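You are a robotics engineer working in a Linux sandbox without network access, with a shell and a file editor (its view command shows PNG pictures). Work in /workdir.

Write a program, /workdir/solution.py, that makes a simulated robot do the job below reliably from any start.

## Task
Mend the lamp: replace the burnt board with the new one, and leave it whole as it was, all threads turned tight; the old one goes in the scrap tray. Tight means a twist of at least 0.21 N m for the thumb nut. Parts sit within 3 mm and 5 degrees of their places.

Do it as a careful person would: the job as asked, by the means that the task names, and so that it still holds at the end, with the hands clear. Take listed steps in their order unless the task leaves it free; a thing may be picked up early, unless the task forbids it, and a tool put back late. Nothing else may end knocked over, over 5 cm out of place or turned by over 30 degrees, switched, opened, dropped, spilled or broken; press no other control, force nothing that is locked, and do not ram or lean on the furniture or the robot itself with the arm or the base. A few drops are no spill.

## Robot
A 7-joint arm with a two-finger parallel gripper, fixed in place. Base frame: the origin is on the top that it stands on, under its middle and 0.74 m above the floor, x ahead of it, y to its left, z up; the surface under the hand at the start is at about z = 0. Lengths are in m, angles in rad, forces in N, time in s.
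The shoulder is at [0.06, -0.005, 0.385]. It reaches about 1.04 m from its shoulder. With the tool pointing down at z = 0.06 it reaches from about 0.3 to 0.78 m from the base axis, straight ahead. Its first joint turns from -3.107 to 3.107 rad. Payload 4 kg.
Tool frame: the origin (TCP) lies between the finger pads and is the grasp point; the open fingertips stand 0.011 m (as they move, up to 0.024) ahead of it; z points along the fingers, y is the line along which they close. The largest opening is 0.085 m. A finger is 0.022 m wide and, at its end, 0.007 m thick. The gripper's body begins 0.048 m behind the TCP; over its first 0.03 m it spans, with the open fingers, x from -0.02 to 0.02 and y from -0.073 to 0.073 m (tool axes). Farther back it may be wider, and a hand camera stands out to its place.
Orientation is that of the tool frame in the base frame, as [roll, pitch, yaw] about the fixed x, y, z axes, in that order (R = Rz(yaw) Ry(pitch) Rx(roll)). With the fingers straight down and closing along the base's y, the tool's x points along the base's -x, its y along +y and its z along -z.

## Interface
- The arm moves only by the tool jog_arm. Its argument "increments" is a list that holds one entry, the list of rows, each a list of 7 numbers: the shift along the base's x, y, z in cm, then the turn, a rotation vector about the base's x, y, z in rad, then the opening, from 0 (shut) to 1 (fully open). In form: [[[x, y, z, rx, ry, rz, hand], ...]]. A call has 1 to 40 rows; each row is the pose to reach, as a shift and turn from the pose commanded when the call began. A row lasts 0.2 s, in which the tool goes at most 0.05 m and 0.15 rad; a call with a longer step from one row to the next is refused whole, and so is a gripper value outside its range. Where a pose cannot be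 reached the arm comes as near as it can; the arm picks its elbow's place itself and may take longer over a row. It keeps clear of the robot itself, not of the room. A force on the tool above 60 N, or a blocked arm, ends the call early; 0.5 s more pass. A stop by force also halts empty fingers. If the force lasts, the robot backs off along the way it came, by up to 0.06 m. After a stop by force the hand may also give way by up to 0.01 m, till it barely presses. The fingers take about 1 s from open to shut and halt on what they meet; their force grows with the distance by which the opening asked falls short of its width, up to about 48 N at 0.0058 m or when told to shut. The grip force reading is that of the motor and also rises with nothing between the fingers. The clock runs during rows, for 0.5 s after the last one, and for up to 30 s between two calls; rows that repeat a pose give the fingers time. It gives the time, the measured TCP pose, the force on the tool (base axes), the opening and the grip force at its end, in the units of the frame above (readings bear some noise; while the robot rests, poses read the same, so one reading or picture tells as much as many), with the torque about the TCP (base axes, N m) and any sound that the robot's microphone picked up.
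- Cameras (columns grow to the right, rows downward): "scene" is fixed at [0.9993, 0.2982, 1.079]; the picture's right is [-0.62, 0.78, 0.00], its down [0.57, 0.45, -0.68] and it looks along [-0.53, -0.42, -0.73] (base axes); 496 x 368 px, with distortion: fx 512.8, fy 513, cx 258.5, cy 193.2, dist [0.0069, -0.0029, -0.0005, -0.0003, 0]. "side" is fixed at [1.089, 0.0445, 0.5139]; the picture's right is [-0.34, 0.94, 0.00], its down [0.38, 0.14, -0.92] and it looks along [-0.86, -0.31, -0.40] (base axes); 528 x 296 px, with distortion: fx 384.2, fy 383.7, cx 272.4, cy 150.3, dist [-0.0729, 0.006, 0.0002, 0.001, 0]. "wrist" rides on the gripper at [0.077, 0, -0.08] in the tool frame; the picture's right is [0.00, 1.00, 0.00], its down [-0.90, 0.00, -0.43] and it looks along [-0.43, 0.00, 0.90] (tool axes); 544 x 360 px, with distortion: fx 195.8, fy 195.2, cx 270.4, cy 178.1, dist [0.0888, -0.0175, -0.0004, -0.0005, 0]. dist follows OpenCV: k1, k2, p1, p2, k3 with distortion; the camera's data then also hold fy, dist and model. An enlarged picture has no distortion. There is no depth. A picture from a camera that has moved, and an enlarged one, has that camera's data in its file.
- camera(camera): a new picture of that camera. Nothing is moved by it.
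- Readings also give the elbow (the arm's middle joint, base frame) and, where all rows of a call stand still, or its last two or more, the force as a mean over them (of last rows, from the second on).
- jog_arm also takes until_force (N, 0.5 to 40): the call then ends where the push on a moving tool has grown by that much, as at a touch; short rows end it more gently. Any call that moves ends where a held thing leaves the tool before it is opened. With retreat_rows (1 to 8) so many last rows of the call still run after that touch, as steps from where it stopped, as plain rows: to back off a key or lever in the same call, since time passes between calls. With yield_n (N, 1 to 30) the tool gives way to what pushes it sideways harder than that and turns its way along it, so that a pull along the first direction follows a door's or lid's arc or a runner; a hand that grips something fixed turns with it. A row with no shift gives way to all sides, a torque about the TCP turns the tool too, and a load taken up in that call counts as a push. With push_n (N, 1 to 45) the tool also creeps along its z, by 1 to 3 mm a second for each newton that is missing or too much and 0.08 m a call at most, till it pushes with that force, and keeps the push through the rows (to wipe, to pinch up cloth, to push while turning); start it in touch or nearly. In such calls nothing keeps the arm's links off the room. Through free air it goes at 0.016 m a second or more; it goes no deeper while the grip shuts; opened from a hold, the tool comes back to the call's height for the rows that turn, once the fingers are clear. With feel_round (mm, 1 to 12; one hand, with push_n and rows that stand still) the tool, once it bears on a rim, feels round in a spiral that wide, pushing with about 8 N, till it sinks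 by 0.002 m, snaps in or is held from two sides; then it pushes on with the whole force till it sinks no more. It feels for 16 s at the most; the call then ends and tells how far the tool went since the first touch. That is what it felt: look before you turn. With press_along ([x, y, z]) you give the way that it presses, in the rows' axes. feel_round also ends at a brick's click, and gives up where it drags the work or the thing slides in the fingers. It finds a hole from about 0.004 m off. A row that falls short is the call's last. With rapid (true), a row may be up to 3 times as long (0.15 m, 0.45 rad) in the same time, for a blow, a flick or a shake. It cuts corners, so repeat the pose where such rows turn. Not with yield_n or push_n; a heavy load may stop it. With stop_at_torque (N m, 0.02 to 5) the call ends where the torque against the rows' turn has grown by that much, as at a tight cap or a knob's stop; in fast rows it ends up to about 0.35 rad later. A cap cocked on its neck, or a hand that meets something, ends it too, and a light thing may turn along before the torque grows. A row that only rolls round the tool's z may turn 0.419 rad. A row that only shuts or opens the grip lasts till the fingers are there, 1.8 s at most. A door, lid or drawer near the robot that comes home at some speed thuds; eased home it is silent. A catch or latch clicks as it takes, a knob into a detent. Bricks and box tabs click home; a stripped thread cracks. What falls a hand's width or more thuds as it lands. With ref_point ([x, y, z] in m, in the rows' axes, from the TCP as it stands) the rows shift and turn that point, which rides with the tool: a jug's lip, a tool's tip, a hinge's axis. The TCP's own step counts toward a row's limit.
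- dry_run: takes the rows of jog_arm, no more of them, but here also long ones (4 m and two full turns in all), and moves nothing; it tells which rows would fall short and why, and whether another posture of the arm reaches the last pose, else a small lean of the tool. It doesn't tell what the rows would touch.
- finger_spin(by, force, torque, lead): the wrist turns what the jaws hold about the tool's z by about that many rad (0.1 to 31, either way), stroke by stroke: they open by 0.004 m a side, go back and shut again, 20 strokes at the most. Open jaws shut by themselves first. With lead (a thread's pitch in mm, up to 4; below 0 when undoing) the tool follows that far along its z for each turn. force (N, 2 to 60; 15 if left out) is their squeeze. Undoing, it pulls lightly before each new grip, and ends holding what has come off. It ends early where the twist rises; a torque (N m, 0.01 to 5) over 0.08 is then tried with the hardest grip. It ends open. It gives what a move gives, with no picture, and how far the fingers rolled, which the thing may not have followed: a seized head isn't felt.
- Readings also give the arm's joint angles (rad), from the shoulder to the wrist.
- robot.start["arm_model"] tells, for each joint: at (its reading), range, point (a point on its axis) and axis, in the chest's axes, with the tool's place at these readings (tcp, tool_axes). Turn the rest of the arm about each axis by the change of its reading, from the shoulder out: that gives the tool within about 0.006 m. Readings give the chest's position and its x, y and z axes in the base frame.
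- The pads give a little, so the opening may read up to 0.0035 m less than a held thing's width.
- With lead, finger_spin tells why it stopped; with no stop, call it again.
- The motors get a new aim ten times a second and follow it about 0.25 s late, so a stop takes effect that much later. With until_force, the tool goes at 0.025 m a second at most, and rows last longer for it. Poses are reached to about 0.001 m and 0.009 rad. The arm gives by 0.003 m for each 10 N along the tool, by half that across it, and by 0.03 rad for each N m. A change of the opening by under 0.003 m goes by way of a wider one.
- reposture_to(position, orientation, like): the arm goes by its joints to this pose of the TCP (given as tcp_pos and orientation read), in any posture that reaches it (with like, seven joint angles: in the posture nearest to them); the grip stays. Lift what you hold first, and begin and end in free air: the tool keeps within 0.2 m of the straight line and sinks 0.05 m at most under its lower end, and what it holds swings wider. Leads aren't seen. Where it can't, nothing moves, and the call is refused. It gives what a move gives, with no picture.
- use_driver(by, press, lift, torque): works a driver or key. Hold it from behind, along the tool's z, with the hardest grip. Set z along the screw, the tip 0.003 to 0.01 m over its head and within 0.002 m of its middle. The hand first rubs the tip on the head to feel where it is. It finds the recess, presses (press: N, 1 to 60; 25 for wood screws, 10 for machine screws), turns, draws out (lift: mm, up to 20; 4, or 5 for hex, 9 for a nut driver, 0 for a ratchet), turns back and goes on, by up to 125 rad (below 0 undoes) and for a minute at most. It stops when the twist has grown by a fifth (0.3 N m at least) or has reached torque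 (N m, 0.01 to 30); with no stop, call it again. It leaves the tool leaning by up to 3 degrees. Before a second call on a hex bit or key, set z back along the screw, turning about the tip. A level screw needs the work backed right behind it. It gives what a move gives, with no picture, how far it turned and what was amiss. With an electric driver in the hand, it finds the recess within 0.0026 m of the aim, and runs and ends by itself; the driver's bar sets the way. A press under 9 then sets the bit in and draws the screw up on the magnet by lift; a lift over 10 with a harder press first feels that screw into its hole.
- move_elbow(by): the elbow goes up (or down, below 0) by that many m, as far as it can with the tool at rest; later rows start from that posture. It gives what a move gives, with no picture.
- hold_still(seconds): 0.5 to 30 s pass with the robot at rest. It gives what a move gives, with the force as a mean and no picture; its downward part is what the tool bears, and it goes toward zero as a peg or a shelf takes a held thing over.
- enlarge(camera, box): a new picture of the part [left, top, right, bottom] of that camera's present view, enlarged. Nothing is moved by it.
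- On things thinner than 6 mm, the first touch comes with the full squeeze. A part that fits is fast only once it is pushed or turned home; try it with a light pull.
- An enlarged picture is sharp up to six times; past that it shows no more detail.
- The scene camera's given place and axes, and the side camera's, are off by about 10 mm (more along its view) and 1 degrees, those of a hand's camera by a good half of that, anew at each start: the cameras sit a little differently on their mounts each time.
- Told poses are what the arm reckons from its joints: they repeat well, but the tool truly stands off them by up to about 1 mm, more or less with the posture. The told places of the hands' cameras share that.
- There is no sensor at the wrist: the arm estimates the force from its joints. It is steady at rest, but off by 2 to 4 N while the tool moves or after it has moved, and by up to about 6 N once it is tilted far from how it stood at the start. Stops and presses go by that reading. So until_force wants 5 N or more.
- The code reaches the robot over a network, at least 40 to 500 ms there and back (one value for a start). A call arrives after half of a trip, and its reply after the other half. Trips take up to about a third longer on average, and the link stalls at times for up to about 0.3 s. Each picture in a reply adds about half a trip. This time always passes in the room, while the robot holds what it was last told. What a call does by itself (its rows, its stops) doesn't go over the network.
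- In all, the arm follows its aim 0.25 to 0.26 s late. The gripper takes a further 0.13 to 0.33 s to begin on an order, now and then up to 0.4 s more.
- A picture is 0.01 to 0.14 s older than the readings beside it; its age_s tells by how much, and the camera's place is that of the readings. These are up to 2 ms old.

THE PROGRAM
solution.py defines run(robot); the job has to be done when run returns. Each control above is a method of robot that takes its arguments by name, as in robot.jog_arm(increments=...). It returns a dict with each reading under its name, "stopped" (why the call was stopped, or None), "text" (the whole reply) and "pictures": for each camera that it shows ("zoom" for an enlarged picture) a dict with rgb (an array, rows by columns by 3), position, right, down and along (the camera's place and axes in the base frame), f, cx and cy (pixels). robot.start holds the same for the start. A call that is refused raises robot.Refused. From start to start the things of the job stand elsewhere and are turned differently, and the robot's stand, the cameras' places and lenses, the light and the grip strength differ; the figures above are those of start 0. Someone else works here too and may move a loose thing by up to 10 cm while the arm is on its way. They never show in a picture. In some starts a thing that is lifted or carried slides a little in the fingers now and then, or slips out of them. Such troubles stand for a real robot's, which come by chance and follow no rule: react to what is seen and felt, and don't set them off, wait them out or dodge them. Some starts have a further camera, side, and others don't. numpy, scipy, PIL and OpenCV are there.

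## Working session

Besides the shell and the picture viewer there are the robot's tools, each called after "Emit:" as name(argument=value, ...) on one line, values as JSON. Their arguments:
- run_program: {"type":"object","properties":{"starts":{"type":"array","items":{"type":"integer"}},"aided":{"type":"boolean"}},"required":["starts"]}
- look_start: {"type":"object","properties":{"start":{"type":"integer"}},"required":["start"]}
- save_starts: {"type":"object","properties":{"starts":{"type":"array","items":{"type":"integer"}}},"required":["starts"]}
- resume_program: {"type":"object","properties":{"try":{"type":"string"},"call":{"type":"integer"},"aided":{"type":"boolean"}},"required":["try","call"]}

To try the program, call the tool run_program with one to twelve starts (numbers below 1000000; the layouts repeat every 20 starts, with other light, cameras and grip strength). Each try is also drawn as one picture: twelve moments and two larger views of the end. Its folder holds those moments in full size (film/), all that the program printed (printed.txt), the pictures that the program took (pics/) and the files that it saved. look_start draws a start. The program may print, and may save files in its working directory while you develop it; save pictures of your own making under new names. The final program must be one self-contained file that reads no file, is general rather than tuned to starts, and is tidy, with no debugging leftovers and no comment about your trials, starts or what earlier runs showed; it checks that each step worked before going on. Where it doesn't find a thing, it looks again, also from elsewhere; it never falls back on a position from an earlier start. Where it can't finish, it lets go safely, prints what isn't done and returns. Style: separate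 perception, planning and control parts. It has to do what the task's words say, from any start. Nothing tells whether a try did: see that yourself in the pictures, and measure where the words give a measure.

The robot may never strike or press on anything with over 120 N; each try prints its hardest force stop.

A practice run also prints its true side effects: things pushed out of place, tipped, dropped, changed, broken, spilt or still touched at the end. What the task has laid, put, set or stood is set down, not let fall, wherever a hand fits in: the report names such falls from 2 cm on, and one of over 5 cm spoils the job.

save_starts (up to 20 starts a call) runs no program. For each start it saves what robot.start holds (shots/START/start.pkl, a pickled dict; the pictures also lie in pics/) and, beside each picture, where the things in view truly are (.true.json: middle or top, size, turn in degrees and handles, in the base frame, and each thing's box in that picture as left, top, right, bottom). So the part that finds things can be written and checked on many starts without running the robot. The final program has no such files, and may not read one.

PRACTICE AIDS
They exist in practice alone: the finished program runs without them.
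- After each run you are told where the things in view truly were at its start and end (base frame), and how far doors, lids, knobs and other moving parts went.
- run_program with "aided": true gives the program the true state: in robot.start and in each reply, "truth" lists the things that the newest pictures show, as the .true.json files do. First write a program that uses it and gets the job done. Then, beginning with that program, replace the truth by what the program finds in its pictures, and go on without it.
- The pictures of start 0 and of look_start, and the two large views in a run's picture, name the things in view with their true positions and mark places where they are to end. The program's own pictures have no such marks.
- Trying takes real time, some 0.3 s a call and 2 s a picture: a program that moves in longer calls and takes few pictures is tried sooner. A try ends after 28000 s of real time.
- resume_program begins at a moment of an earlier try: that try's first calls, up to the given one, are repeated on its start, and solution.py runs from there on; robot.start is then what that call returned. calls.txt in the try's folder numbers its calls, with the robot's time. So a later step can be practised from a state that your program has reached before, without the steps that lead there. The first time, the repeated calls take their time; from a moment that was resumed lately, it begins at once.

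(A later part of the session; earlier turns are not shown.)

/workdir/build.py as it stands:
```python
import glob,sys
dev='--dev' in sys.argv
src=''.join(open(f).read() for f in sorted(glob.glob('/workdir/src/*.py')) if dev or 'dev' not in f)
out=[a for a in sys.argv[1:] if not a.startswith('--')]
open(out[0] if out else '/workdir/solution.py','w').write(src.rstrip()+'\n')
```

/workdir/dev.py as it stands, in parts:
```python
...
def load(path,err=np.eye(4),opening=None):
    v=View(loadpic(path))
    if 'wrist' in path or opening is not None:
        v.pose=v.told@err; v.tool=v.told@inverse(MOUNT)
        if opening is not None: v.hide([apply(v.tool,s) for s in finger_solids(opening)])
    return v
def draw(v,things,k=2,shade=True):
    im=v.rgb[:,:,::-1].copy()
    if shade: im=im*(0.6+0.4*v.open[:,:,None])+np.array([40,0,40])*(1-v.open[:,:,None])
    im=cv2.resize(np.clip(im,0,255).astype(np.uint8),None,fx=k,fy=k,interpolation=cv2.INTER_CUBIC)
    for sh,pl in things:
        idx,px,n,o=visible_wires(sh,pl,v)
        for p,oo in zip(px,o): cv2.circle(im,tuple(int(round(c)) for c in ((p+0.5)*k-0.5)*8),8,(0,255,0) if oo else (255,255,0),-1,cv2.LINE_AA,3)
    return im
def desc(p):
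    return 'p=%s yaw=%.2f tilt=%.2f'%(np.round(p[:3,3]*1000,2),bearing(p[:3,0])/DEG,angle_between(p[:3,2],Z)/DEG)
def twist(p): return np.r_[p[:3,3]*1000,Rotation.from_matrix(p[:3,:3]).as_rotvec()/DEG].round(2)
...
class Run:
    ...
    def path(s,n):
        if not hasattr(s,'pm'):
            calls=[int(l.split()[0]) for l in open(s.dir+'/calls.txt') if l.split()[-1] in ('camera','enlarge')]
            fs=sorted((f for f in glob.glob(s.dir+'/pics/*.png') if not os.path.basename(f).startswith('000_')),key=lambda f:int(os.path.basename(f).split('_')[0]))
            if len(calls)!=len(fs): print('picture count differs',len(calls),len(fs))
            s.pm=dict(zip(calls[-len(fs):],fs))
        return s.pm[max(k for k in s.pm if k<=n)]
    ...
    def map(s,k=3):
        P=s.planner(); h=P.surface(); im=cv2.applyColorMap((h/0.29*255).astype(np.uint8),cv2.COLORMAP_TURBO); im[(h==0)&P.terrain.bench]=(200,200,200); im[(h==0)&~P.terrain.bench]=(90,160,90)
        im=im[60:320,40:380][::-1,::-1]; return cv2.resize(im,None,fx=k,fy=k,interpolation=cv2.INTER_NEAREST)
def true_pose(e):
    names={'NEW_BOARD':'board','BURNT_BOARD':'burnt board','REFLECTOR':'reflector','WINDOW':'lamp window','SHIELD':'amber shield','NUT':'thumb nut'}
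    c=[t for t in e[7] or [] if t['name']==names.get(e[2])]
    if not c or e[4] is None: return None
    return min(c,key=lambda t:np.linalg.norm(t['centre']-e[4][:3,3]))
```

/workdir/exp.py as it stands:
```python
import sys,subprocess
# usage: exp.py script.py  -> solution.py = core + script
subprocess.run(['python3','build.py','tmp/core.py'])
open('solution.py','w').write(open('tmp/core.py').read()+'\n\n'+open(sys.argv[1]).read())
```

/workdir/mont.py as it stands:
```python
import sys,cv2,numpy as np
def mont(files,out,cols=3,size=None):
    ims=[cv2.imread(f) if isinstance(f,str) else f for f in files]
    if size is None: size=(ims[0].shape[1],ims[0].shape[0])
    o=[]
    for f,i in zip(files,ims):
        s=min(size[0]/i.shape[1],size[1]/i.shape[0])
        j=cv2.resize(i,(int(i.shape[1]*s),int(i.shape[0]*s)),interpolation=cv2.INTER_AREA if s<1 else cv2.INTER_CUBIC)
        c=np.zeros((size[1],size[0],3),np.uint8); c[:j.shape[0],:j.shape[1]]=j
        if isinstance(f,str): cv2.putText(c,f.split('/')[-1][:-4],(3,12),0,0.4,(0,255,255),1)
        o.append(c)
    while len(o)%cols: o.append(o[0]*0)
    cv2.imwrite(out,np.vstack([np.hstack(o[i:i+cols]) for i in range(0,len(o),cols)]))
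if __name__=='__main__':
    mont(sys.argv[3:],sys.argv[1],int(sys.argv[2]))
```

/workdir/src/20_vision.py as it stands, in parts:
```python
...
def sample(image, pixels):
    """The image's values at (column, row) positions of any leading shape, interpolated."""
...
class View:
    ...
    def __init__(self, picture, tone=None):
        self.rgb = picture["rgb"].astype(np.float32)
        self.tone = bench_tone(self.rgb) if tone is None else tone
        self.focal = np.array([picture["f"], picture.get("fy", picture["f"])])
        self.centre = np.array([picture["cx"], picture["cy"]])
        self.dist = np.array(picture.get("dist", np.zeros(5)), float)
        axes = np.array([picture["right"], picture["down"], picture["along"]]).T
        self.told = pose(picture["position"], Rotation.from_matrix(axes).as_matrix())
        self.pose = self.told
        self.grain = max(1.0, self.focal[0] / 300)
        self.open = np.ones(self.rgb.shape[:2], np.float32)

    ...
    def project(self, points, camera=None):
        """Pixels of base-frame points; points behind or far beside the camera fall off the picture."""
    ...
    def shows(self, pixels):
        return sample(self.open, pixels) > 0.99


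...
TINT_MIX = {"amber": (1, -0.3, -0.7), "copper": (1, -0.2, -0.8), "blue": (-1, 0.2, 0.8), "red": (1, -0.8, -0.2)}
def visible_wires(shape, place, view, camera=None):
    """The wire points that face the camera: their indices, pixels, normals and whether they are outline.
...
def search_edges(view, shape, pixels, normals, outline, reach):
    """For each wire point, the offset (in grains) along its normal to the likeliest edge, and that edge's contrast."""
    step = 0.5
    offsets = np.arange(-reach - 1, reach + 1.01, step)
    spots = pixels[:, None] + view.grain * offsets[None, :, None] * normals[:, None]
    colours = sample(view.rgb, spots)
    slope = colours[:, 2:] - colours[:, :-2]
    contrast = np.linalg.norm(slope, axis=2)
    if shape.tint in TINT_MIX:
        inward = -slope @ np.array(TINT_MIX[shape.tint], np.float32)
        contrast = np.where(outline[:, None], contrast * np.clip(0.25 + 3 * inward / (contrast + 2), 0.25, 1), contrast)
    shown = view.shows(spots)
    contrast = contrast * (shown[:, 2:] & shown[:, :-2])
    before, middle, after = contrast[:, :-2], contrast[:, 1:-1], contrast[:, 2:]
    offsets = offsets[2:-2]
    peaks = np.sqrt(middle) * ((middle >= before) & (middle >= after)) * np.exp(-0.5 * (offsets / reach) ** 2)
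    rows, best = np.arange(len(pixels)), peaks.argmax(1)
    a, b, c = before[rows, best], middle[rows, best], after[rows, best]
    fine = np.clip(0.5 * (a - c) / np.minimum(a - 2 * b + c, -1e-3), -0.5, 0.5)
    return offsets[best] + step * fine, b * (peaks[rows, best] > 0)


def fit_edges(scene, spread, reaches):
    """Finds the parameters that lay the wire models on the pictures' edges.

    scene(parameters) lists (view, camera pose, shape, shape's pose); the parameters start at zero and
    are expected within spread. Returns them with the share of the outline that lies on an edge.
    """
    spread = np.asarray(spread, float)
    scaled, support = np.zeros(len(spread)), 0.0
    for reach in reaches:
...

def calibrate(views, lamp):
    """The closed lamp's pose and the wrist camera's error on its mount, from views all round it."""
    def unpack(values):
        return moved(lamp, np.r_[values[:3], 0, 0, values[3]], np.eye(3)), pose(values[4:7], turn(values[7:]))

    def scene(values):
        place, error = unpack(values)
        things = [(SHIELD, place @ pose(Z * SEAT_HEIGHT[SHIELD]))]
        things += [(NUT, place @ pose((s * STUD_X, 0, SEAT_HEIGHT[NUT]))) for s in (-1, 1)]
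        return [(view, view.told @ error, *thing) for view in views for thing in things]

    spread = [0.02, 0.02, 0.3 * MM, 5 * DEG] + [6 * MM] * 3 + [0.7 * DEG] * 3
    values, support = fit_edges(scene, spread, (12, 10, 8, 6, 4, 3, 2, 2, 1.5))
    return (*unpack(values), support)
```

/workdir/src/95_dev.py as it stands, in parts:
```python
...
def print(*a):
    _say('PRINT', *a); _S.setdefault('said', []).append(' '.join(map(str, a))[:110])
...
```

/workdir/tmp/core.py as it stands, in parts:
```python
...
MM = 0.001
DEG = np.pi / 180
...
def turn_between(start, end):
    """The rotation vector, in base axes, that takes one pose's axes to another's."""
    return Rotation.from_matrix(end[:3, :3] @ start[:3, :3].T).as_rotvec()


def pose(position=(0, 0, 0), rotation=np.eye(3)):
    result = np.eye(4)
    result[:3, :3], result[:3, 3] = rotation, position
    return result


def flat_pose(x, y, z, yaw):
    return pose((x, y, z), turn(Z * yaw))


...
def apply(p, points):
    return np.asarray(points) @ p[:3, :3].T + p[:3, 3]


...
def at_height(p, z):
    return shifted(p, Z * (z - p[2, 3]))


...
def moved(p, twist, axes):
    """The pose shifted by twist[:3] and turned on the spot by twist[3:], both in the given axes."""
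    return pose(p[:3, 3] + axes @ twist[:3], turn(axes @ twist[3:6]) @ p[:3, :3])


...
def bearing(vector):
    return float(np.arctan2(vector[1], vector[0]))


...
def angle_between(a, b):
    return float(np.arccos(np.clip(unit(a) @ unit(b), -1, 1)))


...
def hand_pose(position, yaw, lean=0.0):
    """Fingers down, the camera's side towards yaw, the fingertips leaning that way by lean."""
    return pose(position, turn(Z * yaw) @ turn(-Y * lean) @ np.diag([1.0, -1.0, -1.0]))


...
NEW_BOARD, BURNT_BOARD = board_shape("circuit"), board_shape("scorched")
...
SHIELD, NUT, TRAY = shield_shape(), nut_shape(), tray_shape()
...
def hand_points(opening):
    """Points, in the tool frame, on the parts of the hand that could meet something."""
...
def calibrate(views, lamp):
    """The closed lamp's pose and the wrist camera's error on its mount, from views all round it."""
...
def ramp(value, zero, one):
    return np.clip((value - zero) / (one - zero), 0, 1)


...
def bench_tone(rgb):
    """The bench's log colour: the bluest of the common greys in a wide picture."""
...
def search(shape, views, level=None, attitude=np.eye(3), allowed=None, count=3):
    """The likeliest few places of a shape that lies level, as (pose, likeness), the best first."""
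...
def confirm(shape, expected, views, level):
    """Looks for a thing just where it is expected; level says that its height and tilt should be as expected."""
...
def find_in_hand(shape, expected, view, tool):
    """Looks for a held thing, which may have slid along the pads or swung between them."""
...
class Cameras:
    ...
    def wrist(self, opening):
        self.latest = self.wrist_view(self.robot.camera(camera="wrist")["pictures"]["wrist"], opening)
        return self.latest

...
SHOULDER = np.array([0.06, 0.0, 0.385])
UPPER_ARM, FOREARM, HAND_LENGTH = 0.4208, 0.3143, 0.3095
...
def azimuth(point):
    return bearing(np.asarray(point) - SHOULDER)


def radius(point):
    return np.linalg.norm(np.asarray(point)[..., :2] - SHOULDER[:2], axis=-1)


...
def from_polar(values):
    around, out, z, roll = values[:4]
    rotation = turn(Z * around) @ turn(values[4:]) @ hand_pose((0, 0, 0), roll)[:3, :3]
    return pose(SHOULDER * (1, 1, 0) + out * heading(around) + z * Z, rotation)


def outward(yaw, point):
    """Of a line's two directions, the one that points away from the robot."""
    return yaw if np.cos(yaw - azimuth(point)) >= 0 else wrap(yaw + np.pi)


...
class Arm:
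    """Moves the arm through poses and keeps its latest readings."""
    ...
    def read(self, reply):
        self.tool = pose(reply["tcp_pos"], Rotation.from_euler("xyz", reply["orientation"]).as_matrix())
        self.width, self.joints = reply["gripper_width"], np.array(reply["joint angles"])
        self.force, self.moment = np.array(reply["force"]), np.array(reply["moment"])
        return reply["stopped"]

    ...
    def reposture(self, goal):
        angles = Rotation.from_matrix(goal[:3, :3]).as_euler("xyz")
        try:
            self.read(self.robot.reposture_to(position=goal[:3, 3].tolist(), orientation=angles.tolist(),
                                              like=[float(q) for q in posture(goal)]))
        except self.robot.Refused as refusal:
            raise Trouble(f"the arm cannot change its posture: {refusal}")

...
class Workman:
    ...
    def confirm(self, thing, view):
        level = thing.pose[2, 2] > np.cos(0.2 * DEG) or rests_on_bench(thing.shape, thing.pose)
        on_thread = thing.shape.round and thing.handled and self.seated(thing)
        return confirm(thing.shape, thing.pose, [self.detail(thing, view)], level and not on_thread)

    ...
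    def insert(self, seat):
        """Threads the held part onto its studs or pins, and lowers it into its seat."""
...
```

View /workdir/tmp/m.png

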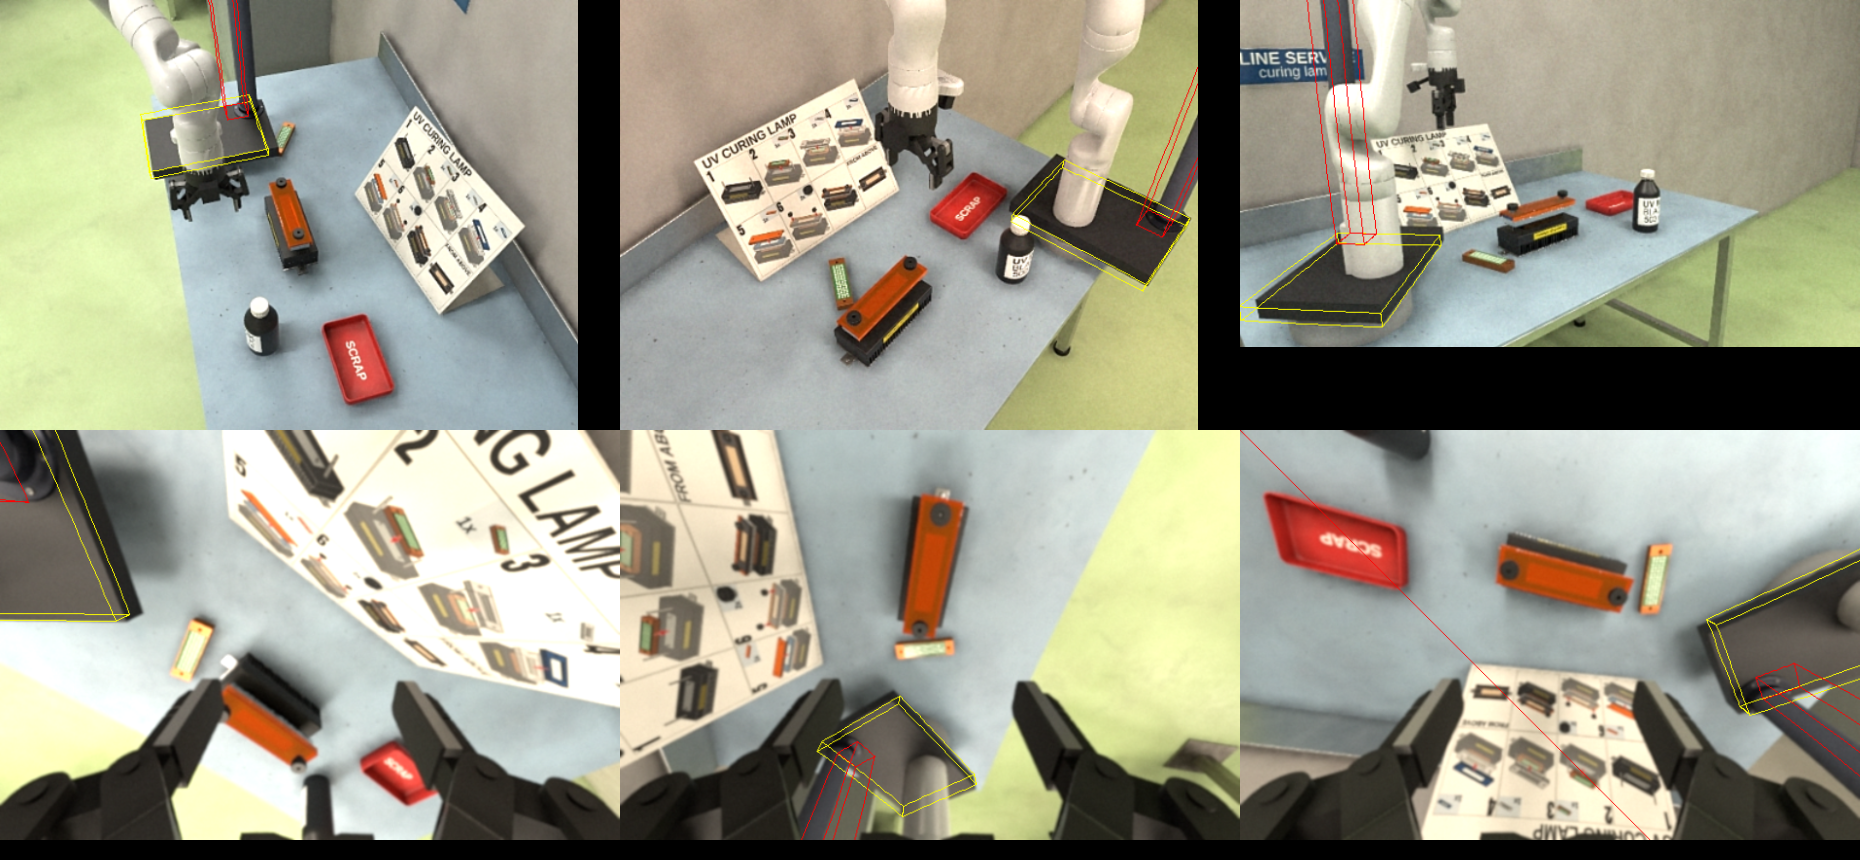

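```bash
cd /workdir && cat > tmp/e2.py <<'E'
import pickle,re
def run(robot):
    arm=Arm(robot); rng=np.random.default_rng(0); out=[]
    arm.reposture(from_polar([0.9,0.4,0.38,0,0,0,0]))
    for k in range(420):
        side=k%3
        xy=[(rng.uniform(-0.12,0.2),rng.uniform(0.22,0.36)),(rng.uniform(0.15,0.32),rng.uniform(-0.2,0.3)),(rng.uniform(-0.05,0.25),rng.uniform(-0.3,-0.15))][side]
        if radius(np.array(xy))<0.19: continue
        az=azimuth((*xy,0)); roll=rng.uniform(-1.7,1.7); lean=rng.choice([0,0,0.2,-0.2,0.4,-0.4]); w=rng.choice([0.036,0.058,0.085])
        top=hand_pose((*xy,0.33),az+roll,lean)
        mid=from_polar([az,0.42,0.36,roll,0,0,0])
        ps=[from_polar([(az+0.9)/2,0.42,0.37,roll/2,0,0,0]),mid,top]+[at_height(top,z) for z in np.arange(0.32,0.015,-0.01)]
        rows=[[*map(float,100*(p[:3,3]-arm.tool[:3,3])),*map(float,turn_between(arm.tool,p)),float(w/0.085)] for p in ps]
        try: r=robot.dry_run(increments=[rows])
        except robot.Refused as e: r={'text':'REF '+str(e)}
        out.append((ps,w,r['text']))
        if k in (0,3): print(r.keys(), r['text'][:500])
    pickle.dump(out,open('probe.pkl','wb'))
E
python3 exp.py tmp/e2.py
```

```text
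(no output)
```

Emit:
resume_program(try="014_start3", call=3)

```text
start 3: the program ran to its end; ended at 165 s after 364 calls; force stops 0; side effects: none; picture: runs/016_start3/film.png
truly, at the start (base frame, m): board middle [-0.003, 0.257, 0.009], turned 147.0 degrees; reflector middle [0.35, 0.187, 0.08], turned 0.0 degrees; lamp window middle [0.35, 0.187, 0.093], turned 0.0 degrees; amber shield middle [0.35, 0.187, 0.096], turned 0.0 degrees; thumb nut middle [0.265, 0.187, 0.113], turned 0.0 degrees; thumb nut middle [0.435, 0.187, 0.113], turned 0.0 degrees; burnt board middle [0.35, 0.187, 0.064], turned 0.0 degrees; scrap top [0.73, 0.24, 0.004], turned 0.0 degrees; lid middle [0.63, 0.05, 0.164], turned -7.0 degrees; full ink bottle middle [0.63, 0.05, 0.084], turned -7.0 degrees
truly, at the end (base frame, m): board middle [-0.003, 0.257, 0.009], turned 147.0 degrees; reflector middle [0.35, 0.187, 0.08], turned 0.0 degrees; lamp window middle [0.35, 0.187, 0.093], turned 0.0 degrees; amber shield middle [0.35, 0.187, 0.096], turned 0.0 degrees; thumb nut middle [0.265, 0.187, 0.113], turned 0.0 degrees; thumb nut middle [0.435, 0.187, 0.113], turned 0.0 degrees; burnt board middle [0.35, 0.187, 0.064], turned 0.0 degrees; scrap top [0.73, 0.24, 0.004], turned 0.0 degrees; leaflet middle [0.451, 0.527, 0.133], turned 10.0 degrees
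dict_keys(['stopped', 'text', 'every row is in reach', 'pictures']) every row is in reach
dict_keys(['stopped', 'text', 'would fall short', 'pictures']) would fall short: row 13, 14, 15, 16, 17, 18, 19, 20, 21, 22, 23, 24, 25, 26, 27, 28, 29, 30, 31, 32, 33, 34 (row 13: joint 4 at its end (1 is at the shoulder); short by 0.008 m and 0.0 rad; no clear posture reaches the last pose from here; it does with the tool turned by [-0.262, 0.401, 0.209] rad about the base axes)
```

```bash
cd /workdir && cat > tmp/p3.py <<'E'
import sys,re; sys.path.insert(0,'/workdir')
from dev import *
D=pickle.load(open('runs/016_start3/probe.pkl','rb'))
C=collections.Counter()
def boxd(P,lo,hi): return np.linalg.norm(np.maximum(np.maximum(np.array(lo)-P,P-np.array(hi)),0),axis=1)
def ds(p,w):
    H=hand_points(w); P=apply(p,H); a=boxd(P,(-0.11,-0.13,0),(0.12,0.22,0.1)); b=np.linalg.norm(P[:,:2]-(-0.05,0.16),axis=1)-0.03; c=np.linalg.norm(P[:,:2]-(0.06,-0.005),axis=1)-0.047
    return a.min()*1000,b.min()*1000,c.min()*1000,H[a.argmin()]*1000,P[a.argmin()]*1000
ok=[];bad=[];j4=[];j4ok=[]
for ps,w,t in D:
    m=re.search(r'\(row (\d+): ([^;]*);',t)
    why=m.group(2) if m else t[:20]; C[why]+=1
    n=int(m.group(1))-1 if m else len(ps)
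    for p in ps[2:n]: ok.append(ds(p,w)[:3]); j4ok.append(np.linalg.norm(p[:3,3]-HAND_LENGTH*p[:3,2]-SHOULDER))
    if m and 'body' in why and n>=2: bad.append((n,ds(ps[n],w),ps[n],w))
    if m and 'joint 4' in why and n>2: j4.append(np.linalg.norm(ps[n][:3,3]-HAND_LENGTH*ps[n][:3,2]-SHOULDER))
print(C); ok=np.array(ok); print('ok min',np.sort(ok,0)[[0,3,10,30]]); print('j4',np.percentile(j4,[0,50,100]),np.percentile(j4ok,[0,1]))
bad.sort(key=lambda b:-min(b[1][:3]))
for n,d,p,w in bad[:22]: print(n,np.round(d[:3]),d[3].round(),d[4].round(),desc(p),w)
print(np.round([min(b[1][:3]) for b in bad]))
E
python3 tmp/p3.py
```

```text
Counter({'every row is in reac': 222, 'joint 4 at its end (1 is at the shoulder)': 62, "the arm would meet the robot's body": 41, 'joint 6, 7 at its end (1 is at the shoulder)': 30, 'joint 1, 4 at its end (1 is at the shoulder)': 5, 'joint 4, 7 at its end (1 is at the shoulder)': 2, 'joint 7 at its end (1 is at the shoulder)': 1})
ok min [[ 0.      4.6469 -9.3372]
 [ 0.      4.6469  9.2569]
 [ 0.      6.6916 46.3158]
 [ 1.2101  6.6916 55.7058]]
j4 [0.223  0.2282 0.2368] [0.2281 0.2333]
2 [225.  40. 214.] [-11.  26.  23.] [-76. 313. 305.] p=[-99.51 325.34 330.  ] yaw=65.13 tilt=157.08 0.036
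8 [206.  24. 206.] [-11.  42.  11.] [-67. 355. 256.] p=[-109.47  358.61  270.  ] yaw=93.64 tilt=157.08 0.085
2 [222.  22. 201.] [-11.  50.  11.] [-60. 266. 317.] p=[-107.93  284.66  330.  ] yaw=77.73 tilt=168.54 0.085
2 [219.  17. 192.] [-11.  50.  11.] [-35. 249. 317.] p=[-72.08 284.6  330.  ] yaw=56.12 tilt=168.54 0.085
25 [ 12.  77. 154.] [-11.  33.  10.] [ 63. 232.  93.] p=[ 63.27 267.04 100.  ] yaw=20.26 tilt=168.54 0.036
2 [219.  12. 172.] [-11.  26.  23.] [ 72. 298. 305.] p=[ 55.86 318.85 330.  ] yaw=40.71 tilt=157.08 0.036
24 [ 10.  55. 147.] [-11.  33.  10.] [ 60. 230. 100.] p=[ 62.5  264.66 110.  ] yaw=14.09 tilt=180.00 0.036
25 [  7.   8. 175.] [-11.  33.  10.] [-60. 227.  93.] p=[-68.02 261.14 100.  ] yaw=34.21 tilt=168.54 0.036
29 [  7.  29. 190.] [ 20. -73. -48.] [-65. 226. 103.] p=[-16.8  287.69  60.  ] yaw=163.58 tilt=168.54 0.036
28 [  6.  19. 188.] [-17. -55. -24.] [-38. 226.  97.] p=[-48.65 281.36  70.  ] yaw=178.83 tilt=168.54 0.058
24 [  4.  12. 150.] [-11.  33.  10.] [-12. 224. 100.] p=[ -5.75 258.45 110.  ] yaw=8.55 tilt=180.00 0.036
25 [  4.  74. 158.] [-11.  44.   6.] [ 97. 224.  94.] p=[ 81.31 266.37 100.  ] yaw=34.74 tilt=180.00 0.058
24 [  4. 115. 152.] [-11. -44.   6.] [118. 211. 104.] p=[153.44 238.59 110.  ] yaw=113.58 tilt=180.00 0.058
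24 [  3.  96. 164.] [-11.  33.  10.] [107. 219. 103.] p=[ 94.63 252.43 110.  ] yaw=42.43 tilt=168.54 0.036
2 [217.   2. 180.] [-11.  50.  11.] [-67. 221. 317.] p=[-111.93  245.88  330.  ] yaw=70.91 tilt=168.54 0.085
29 [  1.  13. 161.] [-17. -44. -20.] [-57. 221.  80.] p=[-26.8  257.45  60.  ] yaw=118.90 tilt=180.00 0.036
23 [  1.  10. 136.] [-11. -29.  19.] [-28. 217. 101.] p=[ -3.16 234.77 120.  ] yaw=105.04 tilt=180.00 0.058
2 [217.   1. 172.] [-11.  50.  11.] [-16. 242. 316.] p=[-52.36 277.3  330.  ] yaw=52.43 tilt=157.08 0.085
29 [  0.  36. 162.] [-11.  50.  11.] [ 17. 218.  51.] p=[ -3.9  266.19  60.  ] yaw=37.92 tilt=168.54 0.085
24 [  0.  31. 143.] [-11. -42.  11.] [ 21. 218.  99.] p=[ 49.05 251.71 110.  ] yaw=125.98 tilt=180.00 0.085
29 [  0. 118. 143.] [-17.  55. -24.] [119. 200.  80.] p=[163.83 237.61  60.  ] yaw=-28.65 tilt=168.54 0.058
33 [  0.  56. 160.] [-20. -73. -64.] [ 29. 213.  71.] p=[ 30.16 297.66  20.  ] yaw=148.63 tilt=157.08 0.058
[ 40.  24.  22.  17.  12.  12.  10.   7.   7.   6.   4.   4.   4.   3.   2.   1.   1.   1.   0.   0.   0.   0.   0.   0.   0.   0.   0.   0.   0.   0.   0.   0.  -5.  -7.  -9.
 -15. -17. -18. -19. -23. -23.]
```

```bash
cd /workdir
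grep -n "NEW_BOARD\|Trying\|insert" runs/014_start6/printed.txt | cut -c1-160 | head -14; grep -n "NEW_BOARD\|push_n\|take new" runs/014_start4/printed.txt | cut -c1-160 | head -14; grep -A3 "insert" runs/014_start4/printed.txt | grep -c insert; grep -E "insert|until_force|feel_round" runs/014_start4/printed.txt | sed -n '/insert/,$p' | sed -e 's/: the force on the tool.*\[\] / /' | cut -c1-120
```

```text
4:[13 25s]    recognise NEW_BOARD (303.9 327.7 9.0 y-166.3 t0.0) q0.98 err [ 0.9 -0.3  0. ] yaw -0.3 true tilt 0 
71:[339 572s]    confirm NEW_BOARD (303.6 327.6 9.0 y-166.3 t0.0) q1.00 err [ 0.6 -0.4 -0. ] yaw -0.3 true tilt 0 from (303.9 327.7 9.0 y-166.3 t0.0)
73:[343 580s]    confirm NEW_BOARD (303.2 325.5 9.0 y-167.2 t0.0) q0.00 err [-53.8 -12.5  -0. ] yaw -0.2 true tilt 0 from (303.6 327.6 9.0 y-166.3 t0.0)
74:Trying again: the new board is no longer where it was.
76:[349 589s]    confirm NEW_BOARD (304.8 325.3 9.0 y-167.4 t0.0) q0.00 err [-52.2 -12.7  -0. ] yaw -0.4 true tilt 0 from (303.6 327.6 9.0 y-166.3 t0.0)
78:[358 605s]    recognise NEW_BOARD (357.8 337.6 9.0 y-167.1 t0.0) q0.98 err [ 0.8 -0.4  0. ] yaw -0.1 true tilt 0 
79:[361 617s]    confirm NEW_BOARD (357.6 337.4 9.0 y-167.5 t0.0) q0.99 err [ 0.6 -0.6 -0. ] yaw -0.5 true tilt 0 from (357.8 337.6 9.0 y-167.1 t0.0)
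81:[365 624s]    confirm NEW_BOARD (357.4 337.3 9.0 y-167.3 t0.0) q1.00 err [ 0.4 -0.7 -0. ] yaw -0.3 true tilt 0 from (357.6 337.4 9.0 y-167.5 t0.0)
82:[373 634s]    find_in_hand NEW_BOARD (357.6 336.8 22.8 y-167.4 t0.4) q0.96 err [ 0.6 -0.2 -0.2] yaw -0.4 true tilt 0 from (356.7 337.0 22.9 y-167.3 t0.2)
84:[373 634s] insert (400.8 136.3 64.0 y-180.0 t0.0) q [ 1.1  0.9  0.2  2.  -0.3  0.1 -0.4]
85:[376 643s]    find_in_hand NEW_BOARD (400.3 135.9 77.5 y-180.0 t0.2) q0.96 err [ 0.3 -0.1 -0.5] yaw 0.0 true tilt 0 from (401.1 135.9 77.5 y180.0 t0.2)
88:[386 656s]    confirm NEW_BOARD (400.2 136.0 64.0 y-179.9 t0.0) q0.98 err [-0.8 -1.  -0. ] yaw 0.1 true tilt 0 from (400.8 136.3 64.0 y-180.0 t0.0)
94:[402 676s] insert (400.7 136.4 80.0 y-0.0 t0.0) q [-0.2  0.9  0.   2.1 -0.2  0.2  0.4]
104:[430 714s] insert (400.7 136.4 93.0 y0.0 t0.0) q [ 0.6  1.   0.2  1.6 -0.3  0.6 -0.3]
4:[13 24s]    recognise NEW_BOARD (911.4 -159.2 9.0 y-93.7 t0.0) q0.94 err [ 0.4  1.8 -0. ] yaw 0.3 true tilt 0 
97:[423 713s]    confirm NEW_BOARD (911.0 -161.2 9.0 y-93.7 t0.0) q1.00 err [ 0.  -0.2 -0. ] yaw 0.3 true tilt 0 from (911.4 -159.2 9.0 y-93.7 t0.0)
98:[423 713s] push_nearer new board q [-0.1  1.2  0.2  0.9 -0.4  0.5 -1.2]
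99:[433 738s]    confirm NEW_BOARD (852.5 -158.3 9.0 y-91.4 t0.0) q0.02 err [31.5  7.7 -0. ] yaw -18.4 true tilt 0 from (854.7 -157.6 9.0 y-93.7 t0.0)
101:[442 752s]    recognise NEW_BOARD (821.3 -166.4 9.0 y-72.6 t0.0) q0.98 err [ 0.3 -0.4  0. ] yaw 0.4 true tilt 0 
102:[445 763s]    confirm NEW_BOARD (821.5 -165.9 9.0 y-73.0 t0.0) q0.95 err [0.5 0.1 0. ] yaw -0.0 true tilt 0 from (821.3 -166.4 9.0 y-72.6 t0.0)
103:[445 763s] take new board (819.2 -158.4 27.8 y-73.0 t152.0) 0.058 q [-0.2  1.3  0.2  0.6 -0.2  1.1 -1. ]
104:[449 769s]    confirm NEW_BOARD (821.1 -165.5 9.0 y-72.6 t0.0) q1.00 err [0.1 0.5 0. ] yaw 0.4 true tilt 0 from (821.5 -165.9 9.0 y-73.0 t0.0)
105:[459 781s]    find_in_hand NEW_BOARD (820.6 -166.6 22.8 y-72.5 t0.8) q1.00 err [ 0.6  0.4 -0.2] yaw 0.5 true tilt 0 from (820.5 -165.8 22.8 y-72.6 t0.1)
107:[462 787s]    find_in_hand NEW_BOARD (698.3 22.8 23.3 y0.5 t1.9) q0.98 err [ 1.3 -0.2 -0.7] yaw 0.5 true tilt 1 from (698.8 22.9 23.8 y0.5 t0.4)
110:[470 798s]    confirm NEW_BOARD (697.9 23.1 9.0 y0.8 t0.0) q1.00 err [-0.1 -0.9 -0. ] yaw 0.8 true tilt 0 from (698.8 23.5 9.0 y0.4 t0.0)
111:[470 798s] take new board (697.9 23.1 25.3 y0.8 t180.0) 0.058 q [-0.1  1.1 -0.2  1.   0.3  1.  -0.2]
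112:[474 803s]    confirm NEW_BOARD (697.9 23.2 9.0 y0.7 t0.0) q0.86 err [-0.1 -0.8 -0. ] yaw 0.7 true tilt 0 from (697.9 23.1 9.0 y0.8 t0.0)
113:[483 814s]    find_in_hand NEW_BOARD (695.9 22.8 22.5 y0.8 t0.2) q0.86 err [-2.1 -0.2 -0.5] yaw 0.8 true tilt 0 from (697.4 23.2 23.1 y0.7 t0.0)
6
[483 814s] insert (550.4 -187.7 64.0 y0.4 t0.0) q [-0.1  1.2 -0.2  1.   0.3  0.9 -0.2]
[490 825s]     jog_arm {'until_force': 6.0} stopped in row 4 z87.2 F [2.5, 0.4, 0.3] Mz 0.09 w 0.036
[491 826s]     jog_arm {'until_force': 7} stopped in row 2 z87.8 F [1.1, 2.0, 0.5] Mz 0.0 w 0.036
[498 833s]     jog_arm {'until_force': 6.0} stopped in row 5 z87.9 F [2.4, -1.0, -1.2] Mz 0.12 w 0.036
[499 837s]     jog_arm {'push_n': 10, 'feel_round': 3.0, 'press_along': [0, 0, -1]} stopped in row 3: it sank and bears 
[521 863s] insert (550.7 -187.9 80.0 y0.6 t0.0) q [-0.1  0.9 -0.1  1.9  0.3  0.4 -0.3]
[528 876s]     jog_arm {'until_force': 6.0} stopped in row 14 z97.4 F [3.4, 2.6, -2.0] Mz 0.2 w 0.0479
[551 903s] insert (550.9 -187.7 93.0 y0.5 t0.0) q [-0.8  1.  -0.2  1.8  0.4  0.5  0.4]
[558 915s]     jog_arm {'until_force': 6.0} stopped in row 11 z111.5 F [1.5, -0.2, -2.4] Mz 0.04 w 0.0479
[580 941s] insert (550.6 -187.6 96.0 y0.4 t0.0) q [-0.2  1.  -0.2  1.7  0.3  0.5 -0.1]
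[586 951s]     jog_arm {'until_force': 6.0} stopped in row 10 z110.8 F [1.0, 1.7, -0.1] Mz -0.04 w 0.0581
[610 983s] insert (635.1 -187.4 113.0 y-59.6 t0.0) q [-0.6  1.1 -0.1  1.2  0.1  0.8 -0.1]
[618 995s]     jog_arm {'until_force': 6.0} stopped in row 5 z135.3 F [1.3, 1.4, 1.7] Mz 0.19 w 0.0272
[768 1247s] insert (465.4 -188.1 113.0 y-89.6 t0.0) q [-0.3  0.9  0.   2.2 -0.2  0.1  0.6]
[776 1257s]     jog_arm {'until_force': 6.0} stopped in row 5 z134.9 F [2.6, 1.4, -0.5] Mz 0.15 w 0.0275
```

```bash
cd /workdir && cat > tmp/p4.py <<'E'
import sys; sys.path.insert(0,'/workdir')
from dev import *
for r in sorted(glob.glob('runs/014_start*')):
    fs=[f for f in sorted(glob.glob(r+'/pics/*wrist.png'),key=lambda f:int(os.path.basename(f)[:-10])) if '000_' not in f][:6]
    vs=[load(f,opening=0.085) for f in fs]
    found=search(SHIELD,vs[:1],0.096,count=1); c=found[0][0][:3,3]; al=outward(bearing(found[0][0][:3,0]),c)
    lamp,err,sup=calibrate(vs,flat_pose(*c[:2],0,al))
    print(r[-8:],c.round(4),desc(lamp),twist(err),round(sup,2))
    if r.endswith('start1'):
        for v in vs: v.pose=v.told@err
        mont([draw(v,[(SHIELD,lamp@pose(Z*.096))]+[(NUT,lamp@pose((s*.085,0,.113))) for s in(-1,1)],1) for v in vs],'tmp/m.png',3,(620,410))
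E
python3 tmp/p4.py
```

```text
4_start0 [ 0.5026 -0.1826  0.096 ] p=[ 500.91 -186.75   -0.01] yaw=0.27 tilt=0.00 [ 1.17 -0.48 -7.06  0.06  0.76  0.18] 0.93
4_start1 [0.3436 0.3986 0.096 ] p=[346.42 399.09   0.  ] yaw=44.48 tilt=0.00 [ 1.39  0.8   0.77 -0.26 -0.4  -0.18] 0.46
_start13 [ 0.5511 -0.1849  0.096 ] p=[ 550.43 -187.34    0.  ] yaw=-0.09 tilt=0.00 [ 3.12 -4.84 -0.98 -0.1   0.02 -0.17] 0.94
_start16 [0.2496 0.4521 0.096 ] p=[256.21 451.53  -0.02] yaw=44.80 tilt=0.00 [  1.33  -2.31 -14.38  -0.46   0.75  -0.17] 0.94
4_start2 [0.4026 0.1413 0.096 ] p=[399.47 136.82  -0.  ] yaw=0.07 tilt=0.00 [ 0.16 -3.49 -2.17 -0.88 -0.04  0.41] 0.92
4_start3 [0.3556 0.1863 0.096 ] p=[350.7  187.02   0.01] yaw=-0.48 tilt=0.00 [-1.53 -1.12  3.81 -0.17  0.13 -0.15] 0.94
4_start4 [ 0.5526 -0.1929  0.096 ] p=[ 550.41 -187.67    0.01] yaw=0.43 tilt=0.00 [-5.06 -1.35  0.94 -0.13  0.4   0.16] 0.94
4_start5 [0.5184 0.2584 0.096 ] p=[519.62 256.89  -0.  ] yaw=44.91 tilt=0.00 [-1.67 -2.07 -1.9   0.12  0.77  0.5 ] 0.92
4_start6 [0.4016 0.1334 0.096 ] p=[400.76 136.33   0.01] yaw=0.01 tilt=0.00 [-4.66 -2.55  3.26  0.45  0.09 -0.01] 0.94
4_start7 [ 0.4999 -0.1869  0.096 ] p=[ 500.11 -186.      0.01] yaw=-0.10 tilt=0.00 [-3.91 -6.18  2.92 -0.04  0.52  0.28] 0.94
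4_start8 [0.4744 0.2409 0.096 ] p=[469.45 238.92   0.02] yaw=44.57 tilt=0.00 [-1.04  1.77 11.11 -0.02  0.2   0.04] 0.92
4_start9 [ 0.5639 -0.1859  0.096 ] p=[ 549.64 -187.39    0.02] yaw=0.32 tilt=0.00 [ 6.37  3.41  9.42 -0.26 -0.1  -0.44] 0.9
```

View /workdir/tmp/m.png

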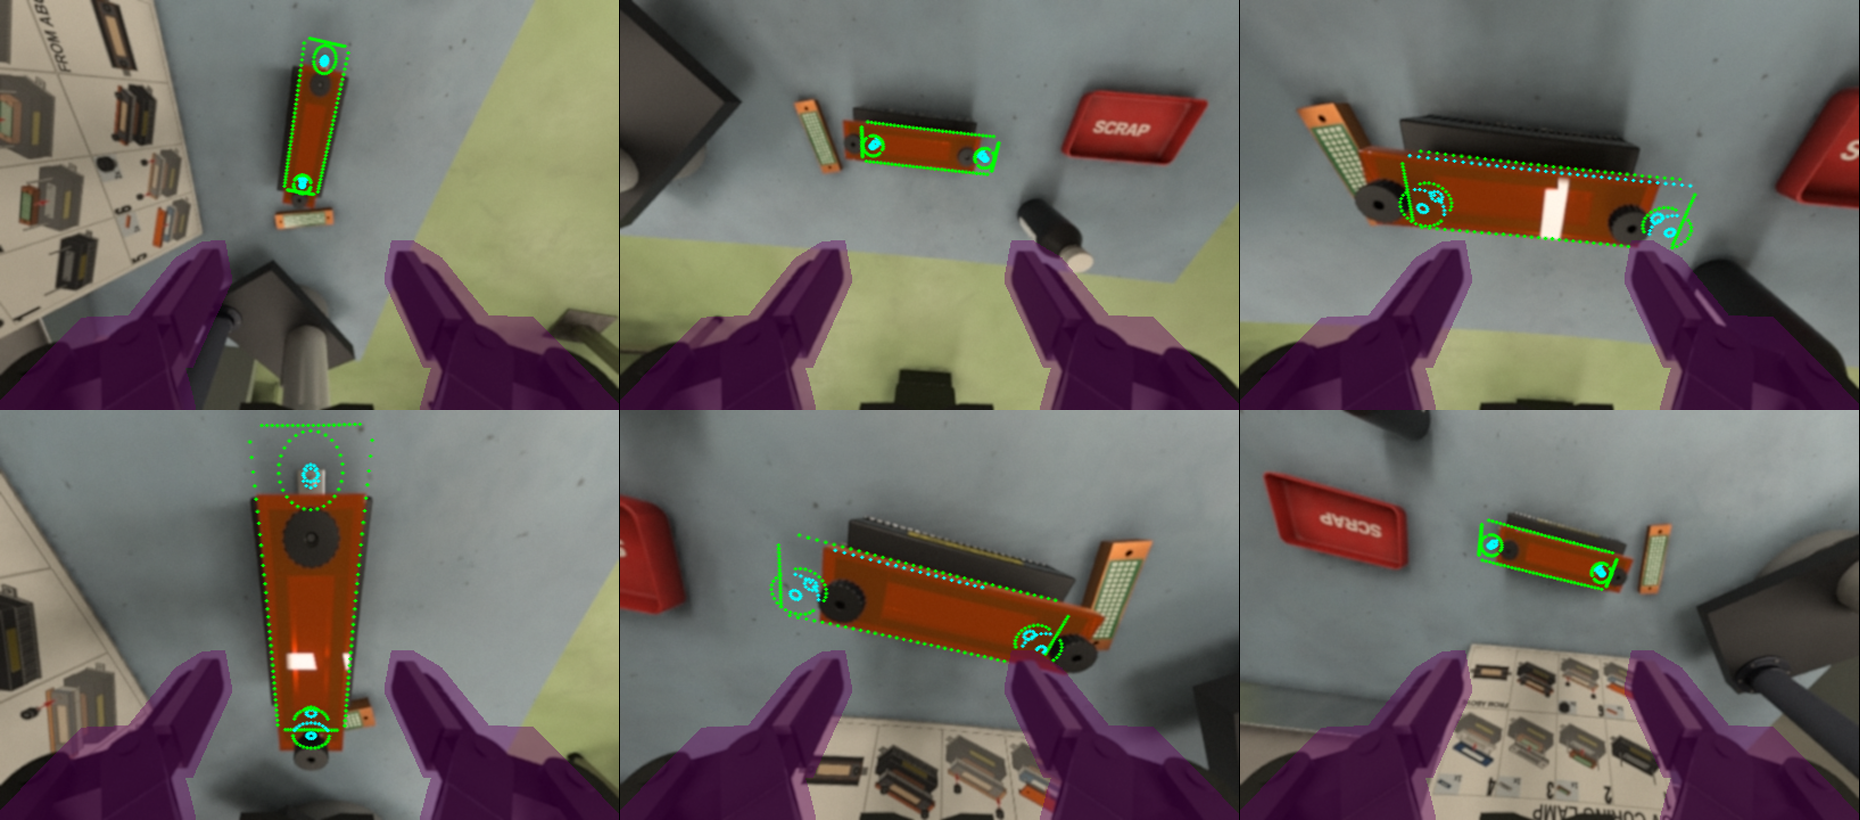

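```bash
cd /workdir && python3 - <<'E'
s=open('src/20_vision.py').read()
a=s.index('def fit_edges'); b=s.index('def calibrate')
new='''def edge_support(items):
    """How well wire models lie on edges, from 0 to 1; items lists (view, camera pose, shape, shape's pose).

    The few edges that run across a part count as much as the many that run along it.
    """
    hits, counts = np.zeros(2), np.zeros(2)
    for view, camera, shape, place in items:
        index, pixels, normals, outline = visible_wires(shape, place, view, camera)
        if len(index):
            offset, contrast = search_edges(view, shape, pixels, normals, outline, 2)
            across, weight = (np.abs(shape.wires[index, 1, 0]) < 0.75).astype(int), np.where(outline, 1.0, 0.3)
            hits += np.bincount(across, weight * (np.abs(offset) < 1) * ramp(contrast, 3, 7), 2)
            counts += np.bincount(across, weight, 2)
    return float(np.sqrt(np.prod(hits / np.maximum(counts, 7))))


def fit_edges(scene, spread, reaches):
    """Finds the parameters that lay the wire models on the pictures' edges.

    scene(parameters) lists (view, camera pose, shape, shape's pose); the parameters start at zero and
    are expected within spread. Returns them with the support that the edges give them.
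    """
    spread, scaled = np.asarray(spread, float), np.zeros(len(spread))
    for reach in reaches:
        matches = []
        for number, (view, camera, shape, place) in enumerate(scene(scaled * spread)):
            index, pixels, normals, outline = visible_wires(shape, place, view, camera)
            if len(index):
                offset, contrast = search_edges(view, shape, pixels, normals, outline, reach)
                weight = ramp(contrast, 3, 15) * np.where(outline, 1.0, 0.4)
                normals = normals / view.grain
                matches.append((number, shape.wires[index, 0], normals, (pixels * normals).sum(1) + offset, weight))
        if not matches:
            break

        def misfit(values):
            items = scene(values * spread)
            return np.concatenate([(items[n][0].project(apply(items[n][3], points), items[n][1]) * normals).sum(1) - goal
                                   for n, points, normals, goal, _ in matches])

        weights = np.concatenate([match[4] for match in matches])
        residual = misfit(scaled)
        slopes = np.stack([(misfit(scaled + 1e-3 * e) - residual) / 1e-3 for e in np.eye(len(scaled))], 1)
        change = np.zeros(len(scaled))
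        for softness in np.geomspace(reach, max(0.25 * reach, 0.4), 5):
            trust = weights / (1 + ((residual + slopes @ change) / softness) ** 2) ** 2
            weighted = slopes * trust[:, None]
            change = -np.linalg.solve(weighted.T @ slopes + np.eye(len(scaled)), weighted.T @ residual + scaled)
        scaled = scaled + change
    return scaled * spread, edge_support(scene(scaled * spread))


def slide(shape, place, views, reach=0.025):
    """Where along its own length a bar's ends and holes best meet edges."""
    shifts = np.arange(-reach, reach, 0.4 * MM)
    scores = np.zeros(len(shifts))
    for view in views:
        index, _, normals, outline = visible_wires(shape, place, view)
        across = np.abs(shape.wires[index, 1, 0]) < 0.75
        if across.any():
            pixels = view.project(apply(place, shape.wires[index[across], 0] + shifts[:, None, None] * X))
            inner, outer = (pixels + side * view.grain * normals[across] for side in (-0.8, 0.8))
            contrast = np.linalg.norm(sample(view.shades, inner) - sample(view.shades, outer), axis=2)
            contrast *= view.shows(inner) & view.shows(outer)
            scores += (contrast / (contrast + 15)) @ np.where(outline[across], 1.0, 0.3)
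    return place @ pose(shifts[scores.argmax()] * X)


def fit_pose(shape, guess, views, spread, axes=np.eye(3)):
    """Refines a thing's pose; spread says how far it may shift along and turn about the axes."""
    def fit(start, reaches):
        twist, support = fit_edges(lambda t: [(v, v.pose, shape, moved(start, t, axes)) for v in views], spread, reaches)
        return moved(start, twist, axes), support

    place, support = fit(guess, (6, 4, 3, 2, 2))
    if support < 0.85 and not shape.round:
        other, other_support = fit(slide(shape, place, views), (3, 2, 2))
        if other_support > support + 0.05:
            return other, other_support
    return place, support


'''
s=s[:a]+new+s[b:]
s=s.replace("""        self.tone = bench_tone(self.rgb) if tone is None else tone
""","""        self.shades = 220 * np.sqrt(self.rgb / 128 + 0.08)
        self.tone = bench_tone(self.rgb) if tone is None else tone
""")
s=s.replace("colours = sample(view.rgb, spots)","colours = sample(view.shades, spots)")
s=s.replace("    if shape.tint in TINT_MIX:\n","    if shape.tint in TINT_MIX and shape is not BURNT_BOARD:\n")
open('src/20_vision.py','w').write(s)
E
cat > bench.py <<'E'
from dev import *
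import multiprocessing as mp
def collect(r):
    R=Run(r); out=[]; seen_false=False
    for e in R.log:
        if e[1] not in('confirm','find_in_hand'): continue
        t=true_pose(e)
        if t is None or np.linalg.norm(t['centre']-e[3][:3,3])>0.012 or (t.get('tilt') or 0)>20: continue
        out.append((e,t))
    return R,out[:60]
def work(r):
    R,items=collect(r); res=[]; rng=np.random.default_rng(0)
    for e,t in items:
        sh=getattr(core,e[2]); v=R.view(e[0],e[6]); g=e[3]
        if e[1]=='confirm' and angle_between(g[:3,2],Z)>0.01 and not sh.round: g=flat_pose(*g[:2,3],t['centre'][2],bearing(g[:3,0]))
        row=[r,e[0],e[1],e[2]]
        for k in range(2):
            if e[1]=='confirm':
                gg=g if k==0 else moved(g,np.r_[rng.uniform(-1,1,2)*((4,4) if sh.round else (15,3))*MM,0,0,0,rng.uniform(-2,2)*DEG],g[:3,:3])
                s=confirm(sh,gg,[v],not(sh.round and g[2,3]>0.114))
            else:
                gg=g if k==0 else moved(g,np.r_[rng.uniform(-1,1)*(4 if sh.round else 10)*MM,0,rng.uniform(-4,0)*MM,0,rng.uniform(-6,6)*DEG,0],v.tool[:3,:3])
                s=find_in_hand(sh,gg,v,v.tool)
            row+=[s.quality,np.linalg.norm(s.pose[:3,3]-t['centre'])*1000+(0 if sh.round else abs(angle_between(s.pose[:3,2],Z)/DEG-(t.get('tilt') or 0)))]
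        neg=moved(g,np.r_[0.05*(1 if sh.round else 1.2),0.0 if k else 0.0,0,0,0,0],g[:3,:3])
        row.append(confirm(sh,neg,[v],True).quality if e[1]=='confirm' else 0)
        res.append(row)
    return res
if __name__=='__main__':
    runs=sys.argv[1:] or ['014_start%d'%s for s in (0,2,3,4,5,6,8,9,16)]
    with mp.Pool(2) as p: res=sum(p.map(work,runs),[])
    pickle.dump(res,open('tmp/bench.pkl','wb'))
    for key in sorted({(r[2],r[3]) for r in res}):
        a=np.array([r[4:] for r in res if (r[2],r[3])==key])
        print('%-13s%-12s n%3d q min/10/50 %s err 50/90/max %s | pert q10 %.2f bad %d | neg max %.2f'%(*key,len(a),np.percentile(a[:,0],[0,10,50]).round(2),np.percentile(a[:,1],[50,90,100]).round(1),np.percentile(a[:,2],10),((a[:,3]>4)|(a[:,2]<.5)).sum(),a[:,4].max()))
    print(' '.join('%s:%d(%s q%.2f e%.1f)'%(r[0][4:],r[1],r[3][:3],r[4],r[5]) for r in res if r[4]<0.6 or r[5]>4)[:1500])
E
time python3 bench.py
```

```text
confirm      BURNT_BOARD  n 50 q min/10/50 [0.66 0.8  0.88] err 50/90/max [0.8 2.8 4.1] | pert q10 0.74 bad 4 | neg max 0.75
confirm      NEW_BOARD    n 16 q min/10/50 [0.8  0.91 0.94] err 50/90/max [0.8 1.  1. ] | pert q10 0.91 bad 0 | neg max 0.00
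confirm      NUT          n 61 q min/10/50 [0.69 0.82 0.9 ] err 50/90/max [0.9 1.4 2. ] | pert q10 0.55 bad 8 | neg max 0.49
confirm      REFLECTOR    n 33 q min/10/50 [0.77 0.86 0.92] err 50/90/max [0.9 1.5 4.1] | pert q10 0.86 bad 1 | neg max 0.92
confirm      SHIELD       n 30 q min/10/50 [0.85 0.9  0.97] err 50/90/max [0.7 1.  1.7] | pert q10 0.90 bad 0 | neg max 0.92
confirm      WINDOW       n 32 q min/10/50 [0.84 0.93 0.96] err 50/90/max [1.1 1.5 1.7] | pert q10 0.93 bad 0 | neg max 0.85
find_in_hand BURNT_BOARD  n 37 q min/10/50 [0.76 0.81 0.9 ] err 50/90/max [ 1.2  4.1 10.5] | pert q10 0.82 bad 3 | neg max 0.00
find_in_hand NEW_BOARD    n  7 q min/10/50 [0.82 0.83 0.9 ] err 50/90/max [1.9 2.6 2.8] | pert q10 0.90 bad 0 | neg max 0.00
find_in_hand NUT          n 39 q min/10/50 [0.67 0.73 0.83] err 50/90/max [1.2 3.8 5.6] | pert q10 0.75 bad 5 | neg max 0.00
find_in_hand REFLECTOR    n 22 q min/10/50 [0.77 0.86 0.91] err 50/90/max [1.7 2.3 2.6] | pert q10 0.85 bad 0 | neg max 0.00
find_in_hand SHIELD       n 20 q min/10/50 [0.93 0.93 0.97] err 50/90/max [1.3 1.8 2.4] | pert q10 0.93 bad 0 | neg max 0.00
find_in_hand WINDOW       n 22 q min/10/50 [0.88 0.91 0.96] err 50/90/max [1.3 1.8 1.9] | pert q10 0.91 bad 0 | neg max 0.00
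start0:158(NUT q0.78 e4.4) start0:397(BUR q0.78 e10.5) start0:404(BUR q0.82 e6.2) start4:341(BUR q0.76 e4.5) start4:376(BUR q0.77 e5.3) start5:271(REF q0.90 e4.1) start8:108(NUT q0.71 e5.6) start9:106(NUT q0.67 e4.1) start9:686(BUR q0.66 e4.1) start16:222(NUT q0.67 e4.3)
real	0m49.487s
user	1m32.610s
sys	0m0.962s
```

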